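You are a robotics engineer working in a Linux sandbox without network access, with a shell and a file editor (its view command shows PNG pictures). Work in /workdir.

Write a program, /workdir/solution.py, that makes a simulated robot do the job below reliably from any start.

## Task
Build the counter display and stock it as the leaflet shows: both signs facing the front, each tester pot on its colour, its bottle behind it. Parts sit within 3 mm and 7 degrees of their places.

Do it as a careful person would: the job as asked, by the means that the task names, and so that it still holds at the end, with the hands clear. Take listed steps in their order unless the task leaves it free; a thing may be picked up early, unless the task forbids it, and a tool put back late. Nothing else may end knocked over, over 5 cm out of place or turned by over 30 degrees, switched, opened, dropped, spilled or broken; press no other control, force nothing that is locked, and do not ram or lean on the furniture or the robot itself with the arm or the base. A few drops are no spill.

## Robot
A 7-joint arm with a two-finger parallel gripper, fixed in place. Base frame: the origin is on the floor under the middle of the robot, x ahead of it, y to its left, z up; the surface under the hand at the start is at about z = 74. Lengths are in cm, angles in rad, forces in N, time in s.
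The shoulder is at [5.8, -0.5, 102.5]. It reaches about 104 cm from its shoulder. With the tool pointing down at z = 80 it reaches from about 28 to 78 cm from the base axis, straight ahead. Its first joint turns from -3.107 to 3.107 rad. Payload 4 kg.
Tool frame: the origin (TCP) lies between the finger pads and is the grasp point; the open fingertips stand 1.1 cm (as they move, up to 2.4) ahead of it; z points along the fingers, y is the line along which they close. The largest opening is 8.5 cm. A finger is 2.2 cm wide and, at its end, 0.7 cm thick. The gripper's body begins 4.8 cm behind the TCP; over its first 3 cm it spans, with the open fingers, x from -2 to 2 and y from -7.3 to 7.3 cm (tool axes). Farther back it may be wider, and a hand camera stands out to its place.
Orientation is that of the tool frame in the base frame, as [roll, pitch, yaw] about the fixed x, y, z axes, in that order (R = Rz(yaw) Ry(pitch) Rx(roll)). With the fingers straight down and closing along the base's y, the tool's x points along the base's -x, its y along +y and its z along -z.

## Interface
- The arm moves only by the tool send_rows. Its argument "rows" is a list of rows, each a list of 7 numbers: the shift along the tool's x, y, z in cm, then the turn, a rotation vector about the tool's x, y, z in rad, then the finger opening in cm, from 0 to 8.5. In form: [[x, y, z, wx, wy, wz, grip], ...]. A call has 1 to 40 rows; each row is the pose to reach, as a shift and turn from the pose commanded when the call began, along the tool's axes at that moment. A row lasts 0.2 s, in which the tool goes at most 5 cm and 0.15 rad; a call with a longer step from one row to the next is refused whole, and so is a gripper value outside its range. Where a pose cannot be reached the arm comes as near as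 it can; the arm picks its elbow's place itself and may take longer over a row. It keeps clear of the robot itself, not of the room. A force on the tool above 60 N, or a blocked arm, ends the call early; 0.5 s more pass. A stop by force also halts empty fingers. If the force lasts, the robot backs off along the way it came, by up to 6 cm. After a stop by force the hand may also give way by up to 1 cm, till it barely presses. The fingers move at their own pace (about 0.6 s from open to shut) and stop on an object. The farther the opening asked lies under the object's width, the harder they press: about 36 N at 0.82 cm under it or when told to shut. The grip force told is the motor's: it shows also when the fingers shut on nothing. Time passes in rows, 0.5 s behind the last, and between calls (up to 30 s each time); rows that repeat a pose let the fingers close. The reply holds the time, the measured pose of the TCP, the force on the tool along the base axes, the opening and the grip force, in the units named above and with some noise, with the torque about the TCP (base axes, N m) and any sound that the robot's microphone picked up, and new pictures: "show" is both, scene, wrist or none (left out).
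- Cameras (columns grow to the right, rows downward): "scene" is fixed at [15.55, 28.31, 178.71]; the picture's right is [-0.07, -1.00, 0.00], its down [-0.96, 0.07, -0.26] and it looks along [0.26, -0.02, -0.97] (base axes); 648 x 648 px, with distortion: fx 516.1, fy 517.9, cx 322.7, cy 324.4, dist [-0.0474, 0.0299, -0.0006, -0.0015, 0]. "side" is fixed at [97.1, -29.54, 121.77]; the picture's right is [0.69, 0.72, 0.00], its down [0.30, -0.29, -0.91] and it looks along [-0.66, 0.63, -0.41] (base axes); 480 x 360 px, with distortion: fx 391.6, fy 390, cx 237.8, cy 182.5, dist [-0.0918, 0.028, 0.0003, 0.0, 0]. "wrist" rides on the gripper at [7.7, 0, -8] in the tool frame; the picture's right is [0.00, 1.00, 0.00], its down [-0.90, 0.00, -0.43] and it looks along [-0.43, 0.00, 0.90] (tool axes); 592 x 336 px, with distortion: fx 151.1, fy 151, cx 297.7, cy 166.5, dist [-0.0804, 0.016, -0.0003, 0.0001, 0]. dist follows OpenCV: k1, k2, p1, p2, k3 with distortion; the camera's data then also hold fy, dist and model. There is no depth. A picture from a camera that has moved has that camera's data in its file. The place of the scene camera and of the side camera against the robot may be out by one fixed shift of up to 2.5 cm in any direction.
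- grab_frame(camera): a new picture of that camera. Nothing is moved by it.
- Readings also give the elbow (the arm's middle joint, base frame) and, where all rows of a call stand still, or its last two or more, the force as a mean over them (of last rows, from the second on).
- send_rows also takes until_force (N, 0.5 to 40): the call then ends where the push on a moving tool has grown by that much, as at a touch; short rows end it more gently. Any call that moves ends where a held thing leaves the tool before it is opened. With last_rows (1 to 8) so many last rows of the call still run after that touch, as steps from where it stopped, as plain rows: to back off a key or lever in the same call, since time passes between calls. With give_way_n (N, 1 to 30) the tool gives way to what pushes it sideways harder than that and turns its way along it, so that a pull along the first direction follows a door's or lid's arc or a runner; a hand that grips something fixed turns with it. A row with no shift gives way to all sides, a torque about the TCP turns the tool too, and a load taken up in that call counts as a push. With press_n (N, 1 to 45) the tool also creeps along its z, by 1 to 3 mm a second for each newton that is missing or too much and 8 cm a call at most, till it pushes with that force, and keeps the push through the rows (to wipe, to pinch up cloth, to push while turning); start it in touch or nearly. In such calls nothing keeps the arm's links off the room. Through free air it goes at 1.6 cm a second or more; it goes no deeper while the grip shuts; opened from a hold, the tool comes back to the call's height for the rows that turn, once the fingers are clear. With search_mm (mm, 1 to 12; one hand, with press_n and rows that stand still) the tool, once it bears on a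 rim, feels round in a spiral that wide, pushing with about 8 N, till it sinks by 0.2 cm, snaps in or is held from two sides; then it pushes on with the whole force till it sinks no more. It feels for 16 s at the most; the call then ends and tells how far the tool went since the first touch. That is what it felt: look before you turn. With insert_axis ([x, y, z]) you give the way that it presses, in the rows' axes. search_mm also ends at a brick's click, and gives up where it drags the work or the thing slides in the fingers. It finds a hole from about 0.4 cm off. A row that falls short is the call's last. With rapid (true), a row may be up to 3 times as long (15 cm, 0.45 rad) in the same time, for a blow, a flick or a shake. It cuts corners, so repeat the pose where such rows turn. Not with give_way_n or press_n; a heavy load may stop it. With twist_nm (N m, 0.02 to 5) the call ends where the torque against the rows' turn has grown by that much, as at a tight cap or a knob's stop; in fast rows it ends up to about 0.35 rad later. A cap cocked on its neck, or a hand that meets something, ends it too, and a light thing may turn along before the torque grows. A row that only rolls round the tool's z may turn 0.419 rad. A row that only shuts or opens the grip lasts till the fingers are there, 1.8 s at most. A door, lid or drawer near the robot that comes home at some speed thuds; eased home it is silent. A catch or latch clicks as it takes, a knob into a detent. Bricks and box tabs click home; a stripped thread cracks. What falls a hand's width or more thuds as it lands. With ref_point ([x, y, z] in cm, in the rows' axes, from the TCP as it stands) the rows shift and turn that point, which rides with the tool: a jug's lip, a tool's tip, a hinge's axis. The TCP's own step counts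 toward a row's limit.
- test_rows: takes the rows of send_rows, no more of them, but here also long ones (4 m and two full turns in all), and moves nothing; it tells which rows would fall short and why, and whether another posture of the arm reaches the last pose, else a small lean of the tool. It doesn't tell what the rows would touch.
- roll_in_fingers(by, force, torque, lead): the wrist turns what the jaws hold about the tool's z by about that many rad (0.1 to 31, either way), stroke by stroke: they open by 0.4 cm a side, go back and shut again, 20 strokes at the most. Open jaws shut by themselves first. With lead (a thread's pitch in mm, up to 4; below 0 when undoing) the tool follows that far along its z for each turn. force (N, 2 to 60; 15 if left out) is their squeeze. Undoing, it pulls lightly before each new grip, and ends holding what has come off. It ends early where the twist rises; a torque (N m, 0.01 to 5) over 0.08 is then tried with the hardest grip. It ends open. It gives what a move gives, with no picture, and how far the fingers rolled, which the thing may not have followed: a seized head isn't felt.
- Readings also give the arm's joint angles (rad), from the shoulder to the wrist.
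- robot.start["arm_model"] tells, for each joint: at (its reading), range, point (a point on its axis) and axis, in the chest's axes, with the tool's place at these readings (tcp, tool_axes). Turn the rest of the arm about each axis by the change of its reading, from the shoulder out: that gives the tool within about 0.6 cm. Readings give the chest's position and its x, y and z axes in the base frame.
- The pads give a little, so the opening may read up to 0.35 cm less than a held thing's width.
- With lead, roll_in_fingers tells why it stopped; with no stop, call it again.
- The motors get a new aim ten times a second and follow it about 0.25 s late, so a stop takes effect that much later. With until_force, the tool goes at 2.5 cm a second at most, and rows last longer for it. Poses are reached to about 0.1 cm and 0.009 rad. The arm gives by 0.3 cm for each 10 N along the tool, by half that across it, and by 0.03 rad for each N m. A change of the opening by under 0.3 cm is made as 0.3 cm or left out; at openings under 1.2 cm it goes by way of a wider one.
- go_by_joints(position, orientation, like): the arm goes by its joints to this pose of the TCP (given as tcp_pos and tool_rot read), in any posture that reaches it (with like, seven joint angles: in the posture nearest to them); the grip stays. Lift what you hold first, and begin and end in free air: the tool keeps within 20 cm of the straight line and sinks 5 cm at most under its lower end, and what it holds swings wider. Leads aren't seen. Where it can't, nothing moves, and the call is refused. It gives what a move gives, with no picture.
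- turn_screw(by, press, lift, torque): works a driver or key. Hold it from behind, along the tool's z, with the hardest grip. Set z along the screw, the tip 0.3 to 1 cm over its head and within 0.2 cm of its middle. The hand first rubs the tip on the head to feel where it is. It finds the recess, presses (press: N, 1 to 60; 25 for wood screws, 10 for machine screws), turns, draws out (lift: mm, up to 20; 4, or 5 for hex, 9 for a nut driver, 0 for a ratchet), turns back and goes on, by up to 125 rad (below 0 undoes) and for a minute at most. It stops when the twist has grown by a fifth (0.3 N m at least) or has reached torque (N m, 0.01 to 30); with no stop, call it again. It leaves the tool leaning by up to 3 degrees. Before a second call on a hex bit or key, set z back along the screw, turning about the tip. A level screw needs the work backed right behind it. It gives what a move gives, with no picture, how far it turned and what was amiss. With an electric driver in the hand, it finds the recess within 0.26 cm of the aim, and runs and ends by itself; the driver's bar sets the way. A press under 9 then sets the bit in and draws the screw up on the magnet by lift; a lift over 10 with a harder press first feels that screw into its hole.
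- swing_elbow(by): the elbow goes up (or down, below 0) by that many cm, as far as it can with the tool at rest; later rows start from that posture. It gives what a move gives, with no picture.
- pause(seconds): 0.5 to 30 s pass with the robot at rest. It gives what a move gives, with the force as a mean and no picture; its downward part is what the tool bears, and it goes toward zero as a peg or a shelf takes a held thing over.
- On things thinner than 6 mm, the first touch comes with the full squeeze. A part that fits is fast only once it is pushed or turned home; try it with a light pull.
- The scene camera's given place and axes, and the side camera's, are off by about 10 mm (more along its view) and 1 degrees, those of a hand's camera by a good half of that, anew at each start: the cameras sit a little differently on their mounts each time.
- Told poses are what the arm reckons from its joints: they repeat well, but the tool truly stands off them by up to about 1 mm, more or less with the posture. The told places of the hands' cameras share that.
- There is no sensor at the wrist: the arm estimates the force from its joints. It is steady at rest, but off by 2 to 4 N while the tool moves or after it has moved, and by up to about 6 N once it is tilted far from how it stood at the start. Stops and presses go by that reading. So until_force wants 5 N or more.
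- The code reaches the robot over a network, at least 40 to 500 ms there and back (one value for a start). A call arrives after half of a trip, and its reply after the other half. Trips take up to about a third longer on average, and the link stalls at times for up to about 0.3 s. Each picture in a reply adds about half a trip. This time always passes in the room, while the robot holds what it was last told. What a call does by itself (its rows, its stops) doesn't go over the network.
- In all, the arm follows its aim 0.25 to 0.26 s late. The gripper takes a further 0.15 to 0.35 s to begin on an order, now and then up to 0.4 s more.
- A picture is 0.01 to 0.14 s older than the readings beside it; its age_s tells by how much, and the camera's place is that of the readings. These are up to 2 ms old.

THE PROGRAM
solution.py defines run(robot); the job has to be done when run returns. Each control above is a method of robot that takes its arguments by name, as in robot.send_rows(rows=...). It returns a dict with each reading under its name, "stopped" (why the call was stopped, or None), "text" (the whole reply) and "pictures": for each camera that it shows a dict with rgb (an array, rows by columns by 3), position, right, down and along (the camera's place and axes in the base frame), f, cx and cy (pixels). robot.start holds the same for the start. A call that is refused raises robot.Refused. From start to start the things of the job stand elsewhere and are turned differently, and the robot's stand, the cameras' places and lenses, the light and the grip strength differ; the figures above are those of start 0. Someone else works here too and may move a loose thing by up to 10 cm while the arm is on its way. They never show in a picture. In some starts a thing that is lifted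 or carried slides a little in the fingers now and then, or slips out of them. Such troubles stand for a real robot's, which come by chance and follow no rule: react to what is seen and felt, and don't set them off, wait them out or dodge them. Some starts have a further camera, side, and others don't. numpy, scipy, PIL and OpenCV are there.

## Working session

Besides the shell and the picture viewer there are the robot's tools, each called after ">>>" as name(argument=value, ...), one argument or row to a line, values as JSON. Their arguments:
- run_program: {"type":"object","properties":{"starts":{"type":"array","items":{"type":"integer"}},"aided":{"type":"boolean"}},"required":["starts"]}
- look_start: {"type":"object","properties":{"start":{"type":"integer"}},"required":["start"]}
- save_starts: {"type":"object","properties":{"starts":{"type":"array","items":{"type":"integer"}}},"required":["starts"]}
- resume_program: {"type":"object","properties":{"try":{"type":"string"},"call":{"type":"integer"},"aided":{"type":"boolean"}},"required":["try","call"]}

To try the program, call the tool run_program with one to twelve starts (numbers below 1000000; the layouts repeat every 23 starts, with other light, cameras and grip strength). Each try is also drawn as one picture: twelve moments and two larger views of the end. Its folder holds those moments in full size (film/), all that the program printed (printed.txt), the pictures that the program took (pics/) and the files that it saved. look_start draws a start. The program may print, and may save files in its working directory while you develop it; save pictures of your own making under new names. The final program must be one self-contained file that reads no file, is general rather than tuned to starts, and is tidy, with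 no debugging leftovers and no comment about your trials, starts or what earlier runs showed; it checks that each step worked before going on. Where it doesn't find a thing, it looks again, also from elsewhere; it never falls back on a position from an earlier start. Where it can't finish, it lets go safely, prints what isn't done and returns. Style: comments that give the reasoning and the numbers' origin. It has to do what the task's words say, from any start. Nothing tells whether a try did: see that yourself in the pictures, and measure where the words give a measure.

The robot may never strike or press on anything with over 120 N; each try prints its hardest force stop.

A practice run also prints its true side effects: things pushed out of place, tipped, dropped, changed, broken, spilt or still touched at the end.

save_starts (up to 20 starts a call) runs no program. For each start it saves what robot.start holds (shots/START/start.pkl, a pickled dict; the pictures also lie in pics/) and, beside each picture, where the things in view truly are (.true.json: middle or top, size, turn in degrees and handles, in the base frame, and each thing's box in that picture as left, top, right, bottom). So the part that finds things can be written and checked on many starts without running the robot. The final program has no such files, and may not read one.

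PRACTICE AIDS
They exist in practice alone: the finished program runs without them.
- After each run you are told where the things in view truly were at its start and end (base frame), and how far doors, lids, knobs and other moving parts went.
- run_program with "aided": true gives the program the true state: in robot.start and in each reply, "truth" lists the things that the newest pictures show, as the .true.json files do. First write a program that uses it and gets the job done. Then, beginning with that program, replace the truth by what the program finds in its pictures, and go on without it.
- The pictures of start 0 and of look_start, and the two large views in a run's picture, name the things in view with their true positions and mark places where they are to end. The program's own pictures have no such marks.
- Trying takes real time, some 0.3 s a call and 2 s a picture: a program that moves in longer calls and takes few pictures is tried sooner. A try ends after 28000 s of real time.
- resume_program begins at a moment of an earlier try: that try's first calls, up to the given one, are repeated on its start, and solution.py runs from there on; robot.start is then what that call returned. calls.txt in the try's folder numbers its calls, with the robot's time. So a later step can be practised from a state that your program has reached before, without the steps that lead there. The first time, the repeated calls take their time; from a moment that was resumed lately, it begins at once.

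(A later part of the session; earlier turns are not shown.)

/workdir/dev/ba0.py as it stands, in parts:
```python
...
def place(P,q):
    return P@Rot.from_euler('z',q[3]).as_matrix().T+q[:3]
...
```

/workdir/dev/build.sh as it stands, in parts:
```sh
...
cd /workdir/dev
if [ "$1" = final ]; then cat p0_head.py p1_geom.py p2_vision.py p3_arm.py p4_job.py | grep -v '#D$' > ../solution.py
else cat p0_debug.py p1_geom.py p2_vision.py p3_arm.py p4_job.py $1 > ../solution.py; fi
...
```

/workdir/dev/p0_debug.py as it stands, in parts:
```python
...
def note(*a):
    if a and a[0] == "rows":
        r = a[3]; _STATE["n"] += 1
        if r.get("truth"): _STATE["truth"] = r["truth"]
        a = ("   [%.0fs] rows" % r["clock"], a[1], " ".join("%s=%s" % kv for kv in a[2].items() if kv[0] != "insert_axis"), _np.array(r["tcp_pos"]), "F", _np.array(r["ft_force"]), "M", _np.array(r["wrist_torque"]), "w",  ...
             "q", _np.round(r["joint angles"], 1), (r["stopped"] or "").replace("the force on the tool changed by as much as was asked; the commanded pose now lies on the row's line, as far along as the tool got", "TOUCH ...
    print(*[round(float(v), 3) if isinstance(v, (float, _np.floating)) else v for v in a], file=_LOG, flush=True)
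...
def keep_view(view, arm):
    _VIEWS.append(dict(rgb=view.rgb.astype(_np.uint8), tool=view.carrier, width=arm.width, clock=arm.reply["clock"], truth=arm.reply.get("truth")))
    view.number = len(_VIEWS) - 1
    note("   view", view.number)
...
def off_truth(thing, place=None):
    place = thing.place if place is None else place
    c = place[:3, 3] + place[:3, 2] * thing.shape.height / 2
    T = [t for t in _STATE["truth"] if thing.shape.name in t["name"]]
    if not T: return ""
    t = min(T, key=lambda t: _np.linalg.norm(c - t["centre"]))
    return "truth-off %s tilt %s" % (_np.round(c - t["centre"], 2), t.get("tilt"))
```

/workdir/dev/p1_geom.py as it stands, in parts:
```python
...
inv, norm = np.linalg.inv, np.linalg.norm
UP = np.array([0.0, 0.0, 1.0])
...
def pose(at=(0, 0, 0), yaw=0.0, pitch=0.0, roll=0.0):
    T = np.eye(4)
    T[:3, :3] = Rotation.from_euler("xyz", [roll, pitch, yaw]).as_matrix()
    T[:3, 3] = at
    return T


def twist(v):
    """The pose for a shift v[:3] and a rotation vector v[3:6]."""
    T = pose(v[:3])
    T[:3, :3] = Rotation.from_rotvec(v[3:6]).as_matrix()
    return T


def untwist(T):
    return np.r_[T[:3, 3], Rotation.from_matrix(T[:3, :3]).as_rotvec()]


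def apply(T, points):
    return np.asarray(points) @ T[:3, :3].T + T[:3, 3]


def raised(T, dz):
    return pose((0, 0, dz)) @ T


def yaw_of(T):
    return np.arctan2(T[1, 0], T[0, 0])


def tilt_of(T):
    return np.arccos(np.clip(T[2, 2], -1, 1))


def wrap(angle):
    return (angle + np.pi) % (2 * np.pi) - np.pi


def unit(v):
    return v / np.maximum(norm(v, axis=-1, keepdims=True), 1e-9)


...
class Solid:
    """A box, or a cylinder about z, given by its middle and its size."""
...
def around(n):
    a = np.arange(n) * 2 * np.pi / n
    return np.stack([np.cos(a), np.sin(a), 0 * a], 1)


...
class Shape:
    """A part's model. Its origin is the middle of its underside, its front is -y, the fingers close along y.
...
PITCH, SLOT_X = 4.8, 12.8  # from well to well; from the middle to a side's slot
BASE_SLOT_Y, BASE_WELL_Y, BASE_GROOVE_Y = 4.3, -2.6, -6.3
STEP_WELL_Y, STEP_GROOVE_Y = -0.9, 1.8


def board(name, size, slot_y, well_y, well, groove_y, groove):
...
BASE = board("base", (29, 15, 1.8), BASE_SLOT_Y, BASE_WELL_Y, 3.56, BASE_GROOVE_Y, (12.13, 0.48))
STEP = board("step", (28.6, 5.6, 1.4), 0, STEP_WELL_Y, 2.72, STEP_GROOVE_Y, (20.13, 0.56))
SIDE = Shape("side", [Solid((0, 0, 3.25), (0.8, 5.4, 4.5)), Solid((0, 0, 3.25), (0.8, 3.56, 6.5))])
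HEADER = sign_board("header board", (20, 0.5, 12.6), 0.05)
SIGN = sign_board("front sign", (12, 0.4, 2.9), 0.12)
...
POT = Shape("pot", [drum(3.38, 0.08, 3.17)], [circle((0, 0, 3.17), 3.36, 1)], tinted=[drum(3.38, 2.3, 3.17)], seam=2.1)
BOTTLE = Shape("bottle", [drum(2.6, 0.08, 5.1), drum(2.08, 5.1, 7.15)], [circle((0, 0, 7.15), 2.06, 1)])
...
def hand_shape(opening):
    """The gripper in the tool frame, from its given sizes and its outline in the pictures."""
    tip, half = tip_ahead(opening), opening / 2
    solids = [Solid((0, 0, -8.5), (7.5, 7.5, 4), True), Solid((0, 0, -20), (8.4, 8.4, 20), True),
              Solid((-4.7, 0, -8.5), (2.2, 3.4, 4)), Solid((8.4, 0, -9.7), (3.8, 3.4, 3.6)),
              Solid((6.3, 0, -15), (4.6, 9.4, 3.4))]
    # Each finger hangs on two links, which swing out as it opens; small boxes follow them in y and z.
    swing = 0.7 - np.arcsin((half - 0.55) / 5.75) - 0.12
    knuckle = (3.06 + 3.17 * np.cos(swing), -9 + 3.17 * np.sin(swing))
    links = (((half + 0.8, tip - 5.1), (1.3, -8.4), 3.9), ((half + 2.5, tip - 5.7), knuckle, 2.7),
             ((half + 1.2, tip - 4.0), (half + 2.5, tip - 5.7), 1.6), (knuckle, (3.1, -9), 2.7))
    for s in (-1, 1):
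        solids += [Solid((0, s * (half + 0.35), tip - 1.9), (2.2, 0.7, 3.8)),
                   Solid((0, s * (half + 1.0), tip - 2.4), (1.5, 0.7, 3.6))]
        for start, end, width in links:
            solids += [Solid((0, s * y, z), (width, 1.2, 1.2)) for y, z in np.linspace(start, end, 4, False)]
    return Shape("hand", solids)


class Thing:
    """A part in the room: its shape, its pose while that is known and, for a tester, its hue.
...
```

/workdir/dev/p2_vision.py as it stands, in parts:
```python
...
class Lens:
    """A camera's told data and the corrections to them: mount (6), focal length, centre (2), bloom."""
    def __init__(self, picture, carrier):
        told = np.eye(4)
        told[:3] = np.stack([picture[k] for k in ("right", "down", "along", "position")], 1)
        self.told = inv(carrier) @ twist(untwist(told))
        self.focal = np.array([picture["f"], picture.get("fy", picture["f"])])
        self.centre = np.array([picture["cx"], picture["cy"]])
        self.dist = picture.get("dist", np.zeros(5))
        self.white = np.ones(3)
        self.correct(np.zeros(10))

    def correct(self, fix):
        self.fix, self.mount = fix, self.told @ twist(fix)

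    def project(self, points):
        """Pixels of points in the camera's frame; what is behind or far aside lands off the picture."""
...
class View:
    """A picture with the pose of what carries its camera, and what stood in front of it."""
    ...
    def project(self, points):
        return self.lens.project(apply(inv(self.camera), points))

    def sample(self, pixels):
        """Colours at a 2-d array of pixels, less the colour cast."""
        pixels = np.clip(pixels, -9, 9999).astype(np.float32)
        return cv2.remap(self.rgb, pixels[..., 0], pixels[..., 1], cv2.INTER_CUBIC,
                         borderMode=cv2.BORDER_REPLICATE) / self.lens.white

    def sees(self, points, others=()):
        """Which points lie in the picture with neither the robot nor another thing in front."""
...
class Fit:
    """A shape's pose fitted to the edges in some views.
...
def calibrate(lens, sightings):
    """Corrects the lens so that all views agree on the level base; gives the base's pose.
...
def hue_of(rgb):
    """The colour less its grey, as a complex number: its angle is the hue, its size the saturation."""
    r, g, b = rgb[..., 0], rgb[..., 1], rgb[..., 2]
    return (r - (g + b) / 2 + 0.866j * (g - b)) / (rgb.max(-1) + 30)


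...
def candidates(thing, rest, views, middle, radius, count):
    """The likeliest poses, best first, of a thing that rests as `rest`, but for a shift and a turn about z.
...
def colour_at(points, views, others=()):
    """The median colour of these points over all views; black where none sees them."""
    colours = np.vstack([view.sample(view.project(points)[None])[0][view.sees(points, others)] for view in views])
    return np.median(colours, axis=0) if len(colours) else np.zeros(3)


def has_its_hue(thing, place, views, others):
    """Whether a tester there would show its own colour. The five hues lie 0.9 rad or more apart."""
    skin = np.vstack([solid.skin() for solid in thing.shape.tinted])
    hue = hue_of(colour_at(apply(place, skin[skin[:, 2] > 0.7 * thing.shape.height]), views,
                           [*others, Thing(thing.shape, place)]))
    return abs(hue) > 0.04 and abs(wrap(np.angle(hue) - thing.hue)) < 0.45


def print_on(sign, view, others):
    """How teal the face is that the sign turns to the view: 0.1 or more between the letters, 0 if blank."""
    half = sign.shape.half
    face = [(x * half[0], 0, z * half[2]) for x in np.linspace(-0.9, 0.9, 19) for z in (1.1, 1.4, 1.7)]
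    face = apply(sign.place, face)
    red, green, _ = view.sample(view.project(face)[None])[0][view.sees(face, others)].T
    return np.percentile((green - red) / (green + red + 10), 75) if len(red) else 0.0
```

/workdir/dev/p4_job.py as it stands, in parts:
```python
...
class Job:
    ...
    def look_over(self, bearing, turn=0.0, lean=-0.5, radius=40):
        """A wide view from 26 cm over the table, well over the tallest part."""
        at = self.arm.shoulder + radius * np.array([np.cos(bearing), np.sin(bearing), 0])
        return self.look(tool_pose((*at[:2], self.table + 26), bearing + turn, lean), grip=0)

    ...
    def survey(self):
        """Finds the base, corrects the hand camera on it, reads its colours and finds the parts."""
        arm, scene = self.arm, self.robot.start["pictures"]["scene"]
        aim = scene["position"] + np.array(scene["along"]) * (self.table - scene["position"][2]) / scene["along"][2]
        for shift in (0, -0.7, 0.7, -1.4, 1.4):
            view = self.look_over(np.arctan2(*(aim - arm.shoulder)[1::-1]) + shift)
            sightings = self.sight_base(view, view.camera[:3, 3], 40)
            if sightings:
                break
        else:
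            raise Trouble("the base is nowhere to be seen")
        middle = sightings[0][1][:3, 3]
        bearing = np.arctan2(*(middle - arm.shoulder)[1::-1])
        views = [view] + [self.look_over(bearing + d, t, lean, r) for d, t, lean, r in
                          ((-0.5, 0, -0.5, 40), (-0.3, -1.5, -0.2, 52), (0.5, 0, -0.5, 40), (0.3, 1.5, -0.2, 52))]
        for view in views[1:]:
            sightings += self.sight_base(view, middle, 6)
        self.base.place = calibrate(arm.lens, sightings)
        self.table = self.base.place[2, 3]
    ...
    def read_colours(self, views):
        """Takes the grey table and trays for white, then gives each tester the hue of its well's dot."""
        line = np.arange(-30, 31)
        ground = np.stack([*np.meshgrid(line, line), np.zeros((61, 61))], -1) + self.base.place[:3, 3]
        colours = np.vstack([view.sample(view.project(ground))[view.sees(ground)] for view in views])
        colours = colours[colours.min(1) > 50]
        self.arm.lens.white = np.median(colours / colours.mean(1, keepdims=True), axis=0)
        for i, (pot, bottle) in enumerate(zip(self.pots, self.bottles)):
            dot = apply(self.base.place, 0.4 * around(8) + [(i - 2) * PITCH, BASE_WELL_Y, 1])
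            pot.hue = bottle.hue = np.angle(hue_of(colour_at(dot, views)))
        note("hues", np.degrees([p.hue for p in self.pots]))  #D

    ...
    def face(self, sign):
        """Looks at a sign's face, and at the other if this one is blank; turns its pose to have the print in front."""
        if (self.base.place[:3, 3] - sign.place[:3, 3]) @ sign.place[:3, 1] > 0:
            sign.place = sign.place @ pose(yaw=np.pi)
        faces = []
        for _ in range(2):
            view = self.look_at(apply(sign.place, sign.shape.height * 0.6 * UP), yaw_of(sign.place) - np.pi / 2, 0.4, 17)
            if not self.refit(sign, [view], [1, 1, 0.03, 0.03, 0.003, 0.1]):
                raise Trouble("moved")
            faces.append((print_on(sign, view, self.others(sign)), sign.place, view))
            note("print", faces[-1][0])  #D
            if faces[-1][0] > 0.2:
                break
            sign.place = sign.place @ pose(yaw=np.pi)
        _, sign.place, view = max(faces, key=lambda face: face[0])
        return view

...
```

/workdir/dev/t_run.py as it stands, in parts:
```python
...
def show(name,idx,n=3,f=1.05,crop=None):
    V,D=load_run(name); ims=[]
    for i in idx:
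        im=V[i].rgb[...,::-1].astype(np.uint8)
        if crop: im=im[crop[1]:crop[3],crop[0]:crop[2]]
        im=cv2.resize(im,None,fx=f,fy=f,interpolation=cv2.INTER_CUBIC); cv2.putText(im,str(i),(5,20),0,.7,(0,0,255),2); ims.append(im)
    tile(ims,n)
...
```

```bash
cd /workdir/dev && cat > p3_arm.py <<'E'


# ---------------------------------------------------------------- moving

class Trouble(Exception):
    """A step did not work as planned."""


def tool_pose(at, heading, lean=0.0, roll=0.0):
    """Fingers down, the camera's side toward `heading`; `lean` tips the wrist to the camera's side."""
    return pose(at, heading, lean, np.pi + roll)


def angles_of(tool):
    return Rotation.from_matrix(tool[:3, :3] * [1, -1, -1]).as_euler("ZYX")


def backed(tool, length):
    """The pose drawn back upward, square to the line on which the fingers close."""
    return pose(length * unit(UP - tool[2, 1] * tool[:3, 1])) @ tool


class Arm:
    """Moves the tool to poses in the base frame and keeps the newest readings."""

    def __init__(self, robot):
        self.robot = robot
        self.read(robot.start)
        model = robot.start["arm_model"]
        joints = np.array(model["point"]) + robot.start["chest position"]
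        self.shoulder = joints[1]
        self.upper, self.fore, self.hand = norm(np.diff([*joints[1:6:2], self.tool[:3, 3]], axis=0), axis=1)
        self.wrist_range = model["range"][5][1] - 0.12
        self.grip = 8.5
        self.lens = Lens(robot.start["pictures"]["wrist"], self.tool)

    def read(self, reply):
        roll, pitch, yaw = reply["tool_rot"]
        self.tool, self.width, self.reply = pose(reply["tcp_pos"], yaw, pitch, roll), reply["width"], reply

    def wrist(self, tool):
        return tool[:3, 3] - self.hand * tool[:3, 2] - self.shoulder

    def bearing(self, point):
        return np.arctan2(*(point - self.shoulder)[1::-1])

    def winding(self, tool):
        """About what the last joint reads at this pose."""
        return wrap(angles_of(tool)[0] - self.bearing(self.wrist(tool) + self.shoulder))

    def reaches(self, tool):
        """Whether the arm gets there with its elbow up and bent, clear of its stand, its wrist within range."""
        wrist = self.wrist(tool)
        far = norm(wrist)
        if far > self.upper + self.fore - 2 or norm(wrist[:2]) < 25:
            return False
        rise = np.arcsin(wrist[2] / far) - np.arccos((far ** 2 + self.fore ** 2 - self.upper ** 2) / (2 * far * self.fore))
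        return (np.cos(rise) * unit(wrist * [1, 1, 0]) + np.sin(rise) * UP) @ tool[:3, 2] > np.cos(self.wrist_range)

    def within_reach(self, tool):
        """The pose shifted, if need be, toward the middle of the arm's range."""
        level = self.wrist(tool) * [1, 1, 0]
        for length in np.linspace(0, 40 - norm(level), 100):
            shifted = pose(length * unit(level)) @ tool
            if self.reaches(shifted):
                break
        return shifted

    def path(self, goals, pace=4.0, eased=True):
        """Poses a row apart on straight lines through the goals; the last joint never passes its stop."""
        at, angles, poses = self.tool[:3, 3], angles_of(self.tool), []
        last_joint = self.reply["joint angles"][6]
        winding = last_joint + wrap(self.winding(self.tool) - last_joint)
        for goal in goals:
            shift, turn = goal[:3, 3] - at, wrap(angles_of(goal) - angles)
            swing = wrap(turn[0] - self.winding(goal) + winding)  # how far the whole arm turns
            turn[0], winding = swing + self.winding(goal) - winding, self.winding(goal)
            rows = max(norm(shift) / pace, norm(turn) / 0.125, 1)
            t = np.linspace(0, 1, 1 + int(np.ceil(rows + 2 * eased)))[1:]
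            if eased and len(t) > 3:  # the first and last two rows are shorter, so nothing jerks in the grip
                t = np.cumsum(np.r_[1 / 3, 2 / 3, np.ones(len(t) - 4), 2 / 3, 1 / 3]) / (len(t) - 2)
            poses += [self.within_reach(tool_pose(at + k * shift, *(angles + k * turn))) for k in t]
            at, angles = at + shift, angles + turn
        return poses

    def follow(self, poses, grip=None, show="none", **options):
        """Sends the poses as rows. Tells whether they all ran."""
        self.grip = self.grip if grip is None else float(np.clip(grip, 0, 8.5))
        poses, before = list(poses), self.tool
        while poses:
            rows = []
            # A rotation vector jumps at half a turn, so a call ends before that.
            while poses and len(rows) < 40 and not (rows and norm(rows[-1][3:6]) > 2.8):
                step = untwist(inv(before) @ poses[0])
                share = max(norm(step[:3]) / 4.8, norm(step[3:]) / 0.14)  # a row may have 5 cm and 0.15 rad
                before = poses.pop(0) if share <= 1 else before @ twist(step / np.ceil(share))
                rows.append([*untwist(inv(self.tool) @ before).tolist(), self.grip])
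            try:
                self.read(self.robot.send_rows(rows=rows, show="none" if poses else show, **options))
            except self.robot.Refused as refusal:
                raise Trouble(f"a move was refused: {refusal}") from refusal
            note("rows", len(rows), options, self.reply)  #D
            short, before = untwist(inv(self.tool) @ before), self.tool
            if self.reply["stopped"] or norm(short[:3]) > 1.5 or norm(short[3:]) > 0.06:
                return False
        return True

    def move(self, *goals, pace=4.0, rest=2, **options):
        poses = self.path(goals, pace, "until_force" not in options)
        return self.follow(poses + poses[-1:] * rest, **options)

    def stay(self, rows, **options):
        return self.follow([self.tool] * rows, **options)

    def view_from(self, tool, opening, picture=None):
        picture = picture or self.robot.start["pictures"]["wrist"]
        return View(picture, self.lens, tool, [Thing(hand_shape(round(opening, 1)), tool)])

    def view(self):
        """The hand camera's picture of the last reply, or a new one."""
        pictures = self.reply["pictures"] or {}
        if "wrist" not in pictures:
            pictures = self.robot.grab_frame(camera="wrist")["pictures"]
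        view = self.view_from(self.tool, self.width, pictures["wrist"])
        keep_view(view, self)  #D
        return view

    def aimed(self, target, heading, lean, distance):
        """The tool's pose at which the camera has the target that far off, 0.2 rad above the fingers' picture."""
        turned = tool_pose((0, 0, 0), heading, lean)
        camera = turned @ self.lens.mount
        return pose(target - apply(camera, distance * unit(np.array([0, -0.2, 1])))) @ turned
E
cat > p4_bench.py <<'E'


# ---------------------------------------------------------------- knowing what is where

TABLE = 74.0  # as told; the base's fitted pose gives the exact height
TRAY = 0.4  # the height of a tray's floor

# Doubts in a pose, in cm along and rad about its axes.
UNCORRECTED = (2, 2, 2, 0.03, 0.03, 0.1)  # as seen by the camera with its told data
LEVEL = (1, 1, 0.05, 0.003, 0.003, 0.1)  # of a thing that stands level at a known height
NUDGED = (0.1, 0.1, 0.05, 0.003, 0.003, 0.01)  # of one that was measured a moment ago
TUMBLED = (2, 2, 0.7, 0.25, 0.25, 0.3)  # of one that has fallen
SLID = (0.08, 0.04, 0.12, 0.003, 0.06, 0.003)  # in the tool's axes: between the pads a thing can only slide

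# floor: height of the part's foot over the table in its tray; sunk: its depth in its holder there;
# rests: its other ways to lie; proof: the least sum of outline score and edge support for a find.
Looks = collections.namedtuple("Looks", "floor sunk rests proof")
ON_SIDE, ON_FACE, OVERTURNED = pose(pitch=np.pi / 2), pose(roll=np.pi / 2), pose(pitch=np.pi)
LOOKS = {
    SIDE: Looks(0.6, 1.05, [ON_SIDE], 1.0),
    STEP: Looks(TRAY, 0, [], 1.0),
    HEADER: Looks(0.6, 1.05, [ON_FACE, inv(ON_FACE)], 0.95),
    SIGN: Looks(0.6, 1.05, [ON_FACE, inv(ON_FACE)], 1.0),
    POT: Looks(TRAY, 0, [ON_SIDE, OVERTURNED], 0.65),
    BOTTLE: Looks(TRAY, 0, [ON_SIDE], 0.65),
}


def resting(shape, turn, height):
    """The shape so turned, with its middle over the origin and its lowest point at that height."""
    points = apply(turn, shape.skin)
    low = 0 if turn[2, 2] > 0.99 else points[:, 2].min()
    return pose((*-apply(turn, shape.half[2] * UP)[:2], height - low)) @ turn


class Bench:
    """What stands where on the table, and the looks and free moves that keep this up to date."""

    def __init__(self, robot):
        self.robot, self.arm = robot, Arm(robot)
        self.base, self.table, self.walls, self.away = Thing(BASE), TABLE, [], None
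        self.sides = [Thing(SIDE), Thing(SIDE)]
        self.step, self.header, self.sign = Thing(STEP), Thing(HEADER), Thing(SIGN)
        self.bottles, self.pots = [Thing(BOTTLE) for _ in range(5)], [Thing(POT) for _ in range(5)]
        self.parts = [self.step, self.header, self.sign, *self.sides, *self.pots, *self.bottles]
        self.held = self.in_hand = None

    def others(self, *but):
        return [t for t in (self.base, *self.parts) if t.place is not None and t not in but]

    def riders(self, host):
        """All that has been put on the host, and on those in turn."""
        return [rider for t in self.parts if t.host is host for rider in (t, *self.riders(t))]

    def relocate(self, thing, place):
        for rider in self.riders(thing):
            rider.place = place @ inv(thing.place) @ rider.place
        thing.place = place

    def lose(self, thing):
        if thing.place is not None:
            thing.last, thing.place, thing.host = thing.place, None, None

    # ------------------------------------------------------------ keeping clear

    def clearance(self, tools, opening, but=None):
        """The least gap, up to 3 cm, between the room and the hand with its load at these poses."""
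        skin = hand_shape(round(opening, 1)).skin
        points = np.vstack([apply(tool, skin) for tool in tools])
        return self.gap(points, but)

    def gap(self, points, but=None):
        least = min([3.0, points[:, 2].min() - self.table] + [wall.distance(points).min() for wall in self.walls])
        for thing in self.others(self.held, but):
            near = norm(points - thing.middle, axis=1) < norm(thing.shape.half) + 3
            if near.any():
                least = min(least, thing.distance(points[near]).min())
        return least

    def room(self, tool, opening):
        """The gap around the hand and what it holds; that has to pass 0.5 cm higher, over the trays' holders."""
        gap = self.clearance([tool], opening)
        if self.held:
            load = apply(tool @ self.in_hand, self.held.shape.skin)
            gap = min(gap, self.gap(load), load[:, 2].min() - self.table - 0.5)
        return gap

    def go(self, goal, grip=None, **options):
        """Goes to the goal on the lowest arch that leaves 2 cm of room, less near its ends if they have less."""
        arm = self.arm
        opening = max(arm.width, grip or 0)
        way = [arm.tool, *arm.path([goal], 2, eased=False)]
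        steps = [untwist(inv(a) @ b) for a, b in zip(way, way[1:])]
        gone = np.cumsum([0] + [max(norm(s[:3]), 10 * norm(s[3:]), 1e-3) for s in steps])
        ends = [self.room(tool, opening) for tool in (way[0], way[-1])]
        heights = []
        for tool, start, end in zip(way, gone, gone[-1] - gone):
            need = min(2, ends[0] + 0.3 * start, ends[1] + 0.3 * end) - 0.05
            # An empty hand also stays over a bottle's height, in case one has been moved into its way.
            z = max(tool[2, 3], self.table + 12 if not self.held and min(start, end) > 3 else 0)
            while z < self.table + 40 and self.room(arm.within_reach(raised(tool, z - tool[2, 3])), opening) < need:
                z += 1
            heights.append(z if z > tool[2, 3] else -np.inf)
        heights = np.maximum(maximum_filter(heights, 3), [tool[2, 3] for tool in way])
        corners = [0]
        while corners[-1] < len(way) - 1:
            i = corners[-1]
            slopes = (heights[i + 1:] - heights[i]) / (gone[i + 1:] - gone[i])
            corners.append(i + 1 + np.flatnonzero(slopes > slopes.max() - 0.02)[-1])
        route = [raised(way[i], heights[i] - way[i][2, 3]) for i in corners if heights[i] > way[i][2, 3] + 0.1]
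        self.move(*route, goal, grip=grip, **options)

    def move(self, *goals, **options):
        if not self.arm.move(*goals, **options):
            raise Trouble(self.arm.reply["stopped"] or "the arm fell short")

    # ------------------------------------------------------------ looking

    def view(self):
        if self.held:
            self.held.place = self.arm.tool @ self.in_hand
        return self.arm.view()

    def look(self, goal, grip=0):
        self.go(goal, None if self.held else grip, rest=3, show="wrist")
        return self.view()

    def look_at(self, point, heading, lean, distance):
        """A view of the point, from farther off if the hand has no room or its tips would be under 8.5 cm."""
        for distance in np.arange(distance, 50):
            goal = self.arm.within_reach(self.arm.aimed(point, heading, lean, distance))
            if self.room(goal, self.arm.width if self.held else 0) > 2 and goal[2, 3] > self.table + 11:
                break
        return self.look(goal)

    def look_round(self, point):
        """Three slanting views and one from above; between them they tell the height of what they show."""
        bearing = self.arm.bearing(point)
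        turns = ((-2.2, 0.25), (-0.7, -0.75), (0, -0.25), (2.2, 0.25))
        order = 1 if self.arm.winding(self.arm.tool) < 0 else -1
        return [self.look_at(point, bearing + turn, lean, 21) for turn, lean in turns[::order]]

    def look_over(self, bearing, turn=0.0, lean=-0.5, radius=40):
        """A wide view from 26 cm over the table, well over the tallest part."""
        at = self.arm.shoulder + radius * np.array([np.cos(bearing), np.sin(bearing), 0])
        return self.look(tool_pose((*at[:2], self.table + 26), bearing + turn, lean))

    def look_wide(self, middle):
        """Views of the table on both sides of the middle."""
        return [self.look_over(self.arm.bearing(middle) + d, turn, lean, radius) for d, turn, lean, radius in
                ((-0.5, 0, -0.5, 40), (-0.3, -1.5, -0.2, 52), (0.5, 0, -0.5, 40), (0.3, 1.5, -0.2, 52))]

    # ------------------------------------------------------------ the first survey

    def survey(self):
        """Finds the base, corrects the hand camera on it, reads its colours and finds the parts."""
        for _ in range(3):
            views, sightings = self.correct_camera()
            # They disagree if the base was moved between them.
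            fits = [Fit(self.base, self.base.place, [view], np.full(6, 1e-3), (1.5,)) for view, _ in sightings]
            note("agree", np.array([f.support for f in fits]))  #D
            if len(fits) >= 5 and min(fit.support for fit in fits) > 0.65:
                break
        else:
            raise Trouble("the views of the base do not agree")
        self.read_colours(views, [view for view, _ in sightings])
        for thing in self.parts:
            self.spot(thing, views, self.base.middle, 45)
        if self.step.place is None:
            self.find(self.step)
        self.fence()

    def sight_base(self, view, middle, radius):
        """The view with the base's pose as it alone shows it, as a list of one or none."""
        fits = [Fit(self.base, guess, [view], UNCORRECTED, (14, 9, 5, 3, 2, 1.5))
                for guess, _ in candidates(self.base, pose(self.table * UP), [view], middle, radius, 3)]
        return [(view, fit.place) for fit in sorted(fits, key=lambda f: -f.support) if fit.support > 0.7][:1]

    def correct_camera(self):
        """Gives the wide views, and the sightings of the base on which the camera was corrected."""
        arm, scene = self.arm, self.robot.start["pictures"]["scene"]
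        arm.lens.correct(np.zeros(10))
        self.table = TABLE
        aim = scene["position"] + np.array(scene["along"]) * (TABLE - scene["position"][2]) / scene["along"][2]
        for shift in (0, -0.7, 0.7, -1.4, 1.4):
            view = self.look_over(arm.bearing(aim) + shift)
            first = self.sight_base(view, view.camera[:3, 3], 40)
            if first:
                break
        else:
            raise Trouble("the base is nowhere to be seen")
        middle = first[0][1][:3, 3]
        views = [view, *self.look_wide(middle)]
        self.base.place = calibrate(arm.lens, first + [s for view in views[1:] for s in self.sight_base(view, middle, 6)])
        note("cal", arm.lens.fix, off_truth(self.base))  #D
        middle, sightings = self.base.middle, list(first)
        for turn, lean, distance in ((1.5, 0.45, 20), (1.5, -0.3, 19), (0, -0.2, 19), (-1.6, 0.1, 19), (-2.6, 0.45, 20)):
            view = self.look_at(middle, arm.bearing(middle) + turn, lean, distance)
            fit = Fit(self.base, self.base.place, [view], (1, 1, 1, 0.02, 0.02, 0.03), (7, 4, 2, 1.5))
            if fit.support > 0.7:
                sightings.append((view, fit.place))
        self.base.place = calibrate(arm.lens, sightings)
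        self.table = self.base.place[2, 3]
        note("cal", len(sightings), arm.lens.fix, off_truth(self.base))  #D
        return views, sightings

    def read_colours(self, wide, close):
        """Takes the grey table and trays for white, then gives each tester the hue of its well's dot."""
        line = np.arange(-30, 31)
        ground = np.stack([*np.meshgrid(line, line), np.zeros((61, 61))], -1) + self.base.place[:3, 3]
        colours = np.vstack([view.sample(view.project(ground))[view.sees(ground)] for view in wide])
        colours = colours[colours.min(1) > 50]
        self.arm.lens.white *= np.median(colours / colours.mean(1, keepdims=True), axis=0)
        for i, (pot, bottle) in enumerate(zip(self.pots, self.bottles)):
            dot = apply(self.base.place, 0.4 * around(8) + [(i - 2) * PITCH, BASE_WELL_Y, 1])
            pot.hue = bottle.hue = np.angle(hue_of(colour_at(dot, close)))
        note("hues", np.degrees([p.hue for p in self.pots]))  #D

    def fence(self):
        """Keeps the hand from the leaflet, which leans back from 5 cm or more beyond the far end of the parts."""
        along = unit(self.step.place[:3, 0] * [1, 1, 0])
        self.away = along * np.sign(along @ (self.base.middle - self.arm.shoulder))
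        far = max((apply(t.place, t.shape.skin) @ self.away).max() for t in (self.base, self.step))
        foot = self.base.place[:3, 3] + self.away * (far + 4 - self.base.middle @ self.away)
        leaflet = Shape("leaflet", [Solid((10, 0, 16), (20, 50, 32))])
        self.walls = [Thing(leaflet, pose(foot, np.arctan2(*self.away[1::-1]), 0.2))]

    # ------------------------------------------------------------ finding

    def refit(self, thing, views, slack, least=0.45, reaches=(5, 3, 2, 1.5)):
        """Measures a thing anew where it should be. Tells whether it is there."""
        frame = pose(thing.place[:3, 3], yaw_of(thing.place))
        fit = Fit(thing, thing.place, views, slack, reaches, self.others(thing), frame)
        note("fit", thing.shape.name, "sup", fit.support, fit.expected, "d", untwist(inv(thing.place) @ fit.place), off_truth(thing, fit.place))  #D
        if fit.support > least:
            self.relocate(thing, fit.place)
        return fit.support > least

    def slack_of(self, thing):
        """Where a loose thing may be off: in a holder a plate has play to lean, and a fallen thing is free."""
        if tilt_of(thing.place) > 0.2 or not thing.sunk and tilt_of(thing.place) > 0.02:
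            return 0.5, 0.5, 0.15, 0.04, 0.04, 0.1
        slack = list(LEVEL)
        if thing.sunk:
            slack[4 if thing.shape is SIDE else 3] = 0.04
        return slack

    def spot(self, thing, views, middle, radius, fallen=False):
        """Looks for a part in these views, as it stands in its tray or, if `fallen`, in any way. Tells if it is there."""
        shape, looks, others = thing.shape, LOOKS[thing.shape], self.others(thing)
        guesses = []

        def suppose(turn, level, count, sunk, slack):
            for guess, score in candidates(thing, resting(shape, turn, self.table + level), views, middle, radius, count):
                guesses.append((Thing(shape, guess, thing.hue, sunk), score, slack))

        suppose(np.eye(4), looks.floor, 10, looks.sunk, None)
        if fallen:
            levels = [TRAY / 2, BASE.height] + [STEP_TOP] * (self.step.host is not None)
            for turn, level in itertools.product([np.eye(4), *looks.rests], levels):
                suppose(turn, level, 3, 0, TUMBLED)
        best, proof = None, looks.proof
        log = []  #D
        for guess, score, slack in guesses:
            frame = pose(guess.middle, yaw_of(guess.place)) if slack else None
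            fit = Fit(guess, guess.place, views, slack or self.slack_of(guess), (8, 5, 3, 2, 1.5) if slack else (5, 3, 2, 1.5), others, frame)
            guess.place = fit.place
            # With more freedom any guess fits a little better.
            merit = fit.support + score - 0.06 * bool(slack)
            log.append((round(float(merit), 2), round(float(fit.support), 2), round(float(np.degrees(tilt_of(fit.place))))))  #D
            if merit > proof and self.is_plausible(guess, views, others):
                best, proof = guess, merit
        note("spot", shape.name, round(float(proof), 2), sorted(log)[::-1][:4], off_truth(thing, best.place) if best else "NONE")  #D
        if best:
            thing.place, thing.sunk = best.place, best.sunk
        return best is not None

    def is_plausible(self, guess, views, others):
        """Not in the table nor in another thing, and of the right colour."""
        core = apply(guess.place, np.linspace(0.4, 0.9, 4)[:, None] * guess.shape.height * UP)
        return (apply(guess.place, guess.shape.skin)[:, 2].min() > self.table - 0.5
                and all(t.distance(core).min() > 0.15 for t in others)
                and (guess.hue is None or has_its_hue(guess, guess.place, views, others)))

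    def spot_base(self, views):
        """Looks for the base, with what is on it, within the 10 cm that it may have been moved."""
        base, fits = self.base, []
        for guess, _ in [(base.place, 0), *candidates(base, pose(self.table * UP), views, base.middle, 13, 5)]:
            riders = [Thing(t.shape, guess @ inv(base.place) @ t.place) for t in self.riders(base)]
            fits.append(Fit(base, guess, views, LEVEL, (8, 5, 3, 2, 1.5), riders + [self.held] * bool(self.held)))
        fit = max(fits, key=lambda f: f.support)
        note("base?", fit.support, fit.expected, off_truth(base, fit.place))  #D
        if fit.support > 0.65 and fit.expected > 80:
            self.relocate(base, fit.place)
            return True
        return False

    def find_base(self):
        middle = self.base.middle
        front = yaw_of(self.base.place) - np.pi / 2
        for heading, lean in ((front + 0.4, 0), (front - 1.2, -0.2), (front + 1.6, -0.2), (front + 2.7, -0.2)):
            if self.spot_base([self.look_at(middle, heading, lean, 28)]):
                return
        if not self.spot_base(self.look_wide(middle)):
            raise Trouble("the base is nowhere to be seen")

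    def take_stock(self, views, middle):
        """Checks what else stands near the middle, as it may have been moved or knocked over too."""
        near = [t for t in self.others(self.held) if t.host is None and norm((t.middle - middle)[:2]) < 16]
        moved = []
        for thing in near:
            fit = Fit(thing, thing.place, views, self.slack_of(thing), others=self.others(thing))
            if fit.expected > 80 and fit.support < 0.45:
                moved.append(thing)
        note("stock", len(near), [t.shape.name for t in moved])  #D
        if self.base in moved:
            moved.remove(self.base)
            self.spot_base(views)
        for thing in moved:
            self.lose(thing)
        for thing in moved:
            if not self.spot(thing, views, thing.last[:3, 3], 12, fallen=True):
                thing.place = thing.last  # an obstacle still; it is looked for when its turn comes

    def find(self, thing):
        """Looks for a part around its last place, then all over the table, and at last from close by."""
        self.lose(thing)
        near = None if thing.last is None else np.r_[thing.last[:2, 3], self.table + 2]
        for _ in range(4):
            if near is not None:
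                views = self.look_round(near)
                self.take_stock(views, near)
                if self.spot(thing, views, near, 14, fallen=True) and norm((thing.middle - near)[:2]) < 8:
                    return
            if thing.place is None and not self.spot(thing, self.look_wide(self.base.middle), self.base.middle, 45, fallen=True):
                break
            near = thing.middle
            self.lose(thing)
        raise Trouble("it is nowhere to be seen")

    def face(self, sign):
        """Looks at a sign's face, and at the other if this one is blank; turns its pose to have the print in front."""
        if (self.base.middle - sign.middle) @ sign.place[:3, 1] > 0:
            sign.place = sign.place @ pose(yaw=np.pi)
        for _ in range(2):
            view = self.look_at(sign.middle + 0.2 * sign.shape.height * UP, yaw_of(sign.place) - np.pi / 2, 0.55, 16)
            there = self.refit(sign, [view], self.slack_of(sign), 0.4)
            note("print", print_on(sign, view, self.others(sign)))  #D
            if there and print_on(sign, view, self.others(sign)) > 0.05:
                return view
            sign.place = sign.place @ pose(yaw=np.pi)
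        raise Trouble("its print is not to be seen")
E
python3 - <<'E'
s=open('p1_geom.py').read()
s=s.replace("STEP_WELL_Y, STEP_GROOVE_Y = -0.9, 1.8\n","STEP_WELL_Y, STEP_GROOVE_Y = -0.9, 1.8\nSTEP_TOP = 1.8 + 4.5 + 1.4  # over the table, when the step lies on the sides' shoulders\n")
open('p1_geom.py','w').write(s)
s=open('p4_bench.py').read()
s=s.replace('''        """The least gap, up to 3 cm, between the room and the hand with its load at these poses."""
        skin = hand_shape(round(opening, 1)).skin
        points = np.vstack([apply(tool, skin) for tool in tools])
        return self.gap(points, but)

    def gap(self, points, but=None):
''','''        """The gap around the hand at these poses."""
        return self.gap(np.vstack([apply(tool, hand_shape(round(opening, 1)).skin) for tool in tools]), but)

    def gap(self, points, but=None):
        """The least distance, up to 3 cm, from the points to the room."""
''')
open('p4_bench.py','w').write(s)
E
```

```text
(no output)
```

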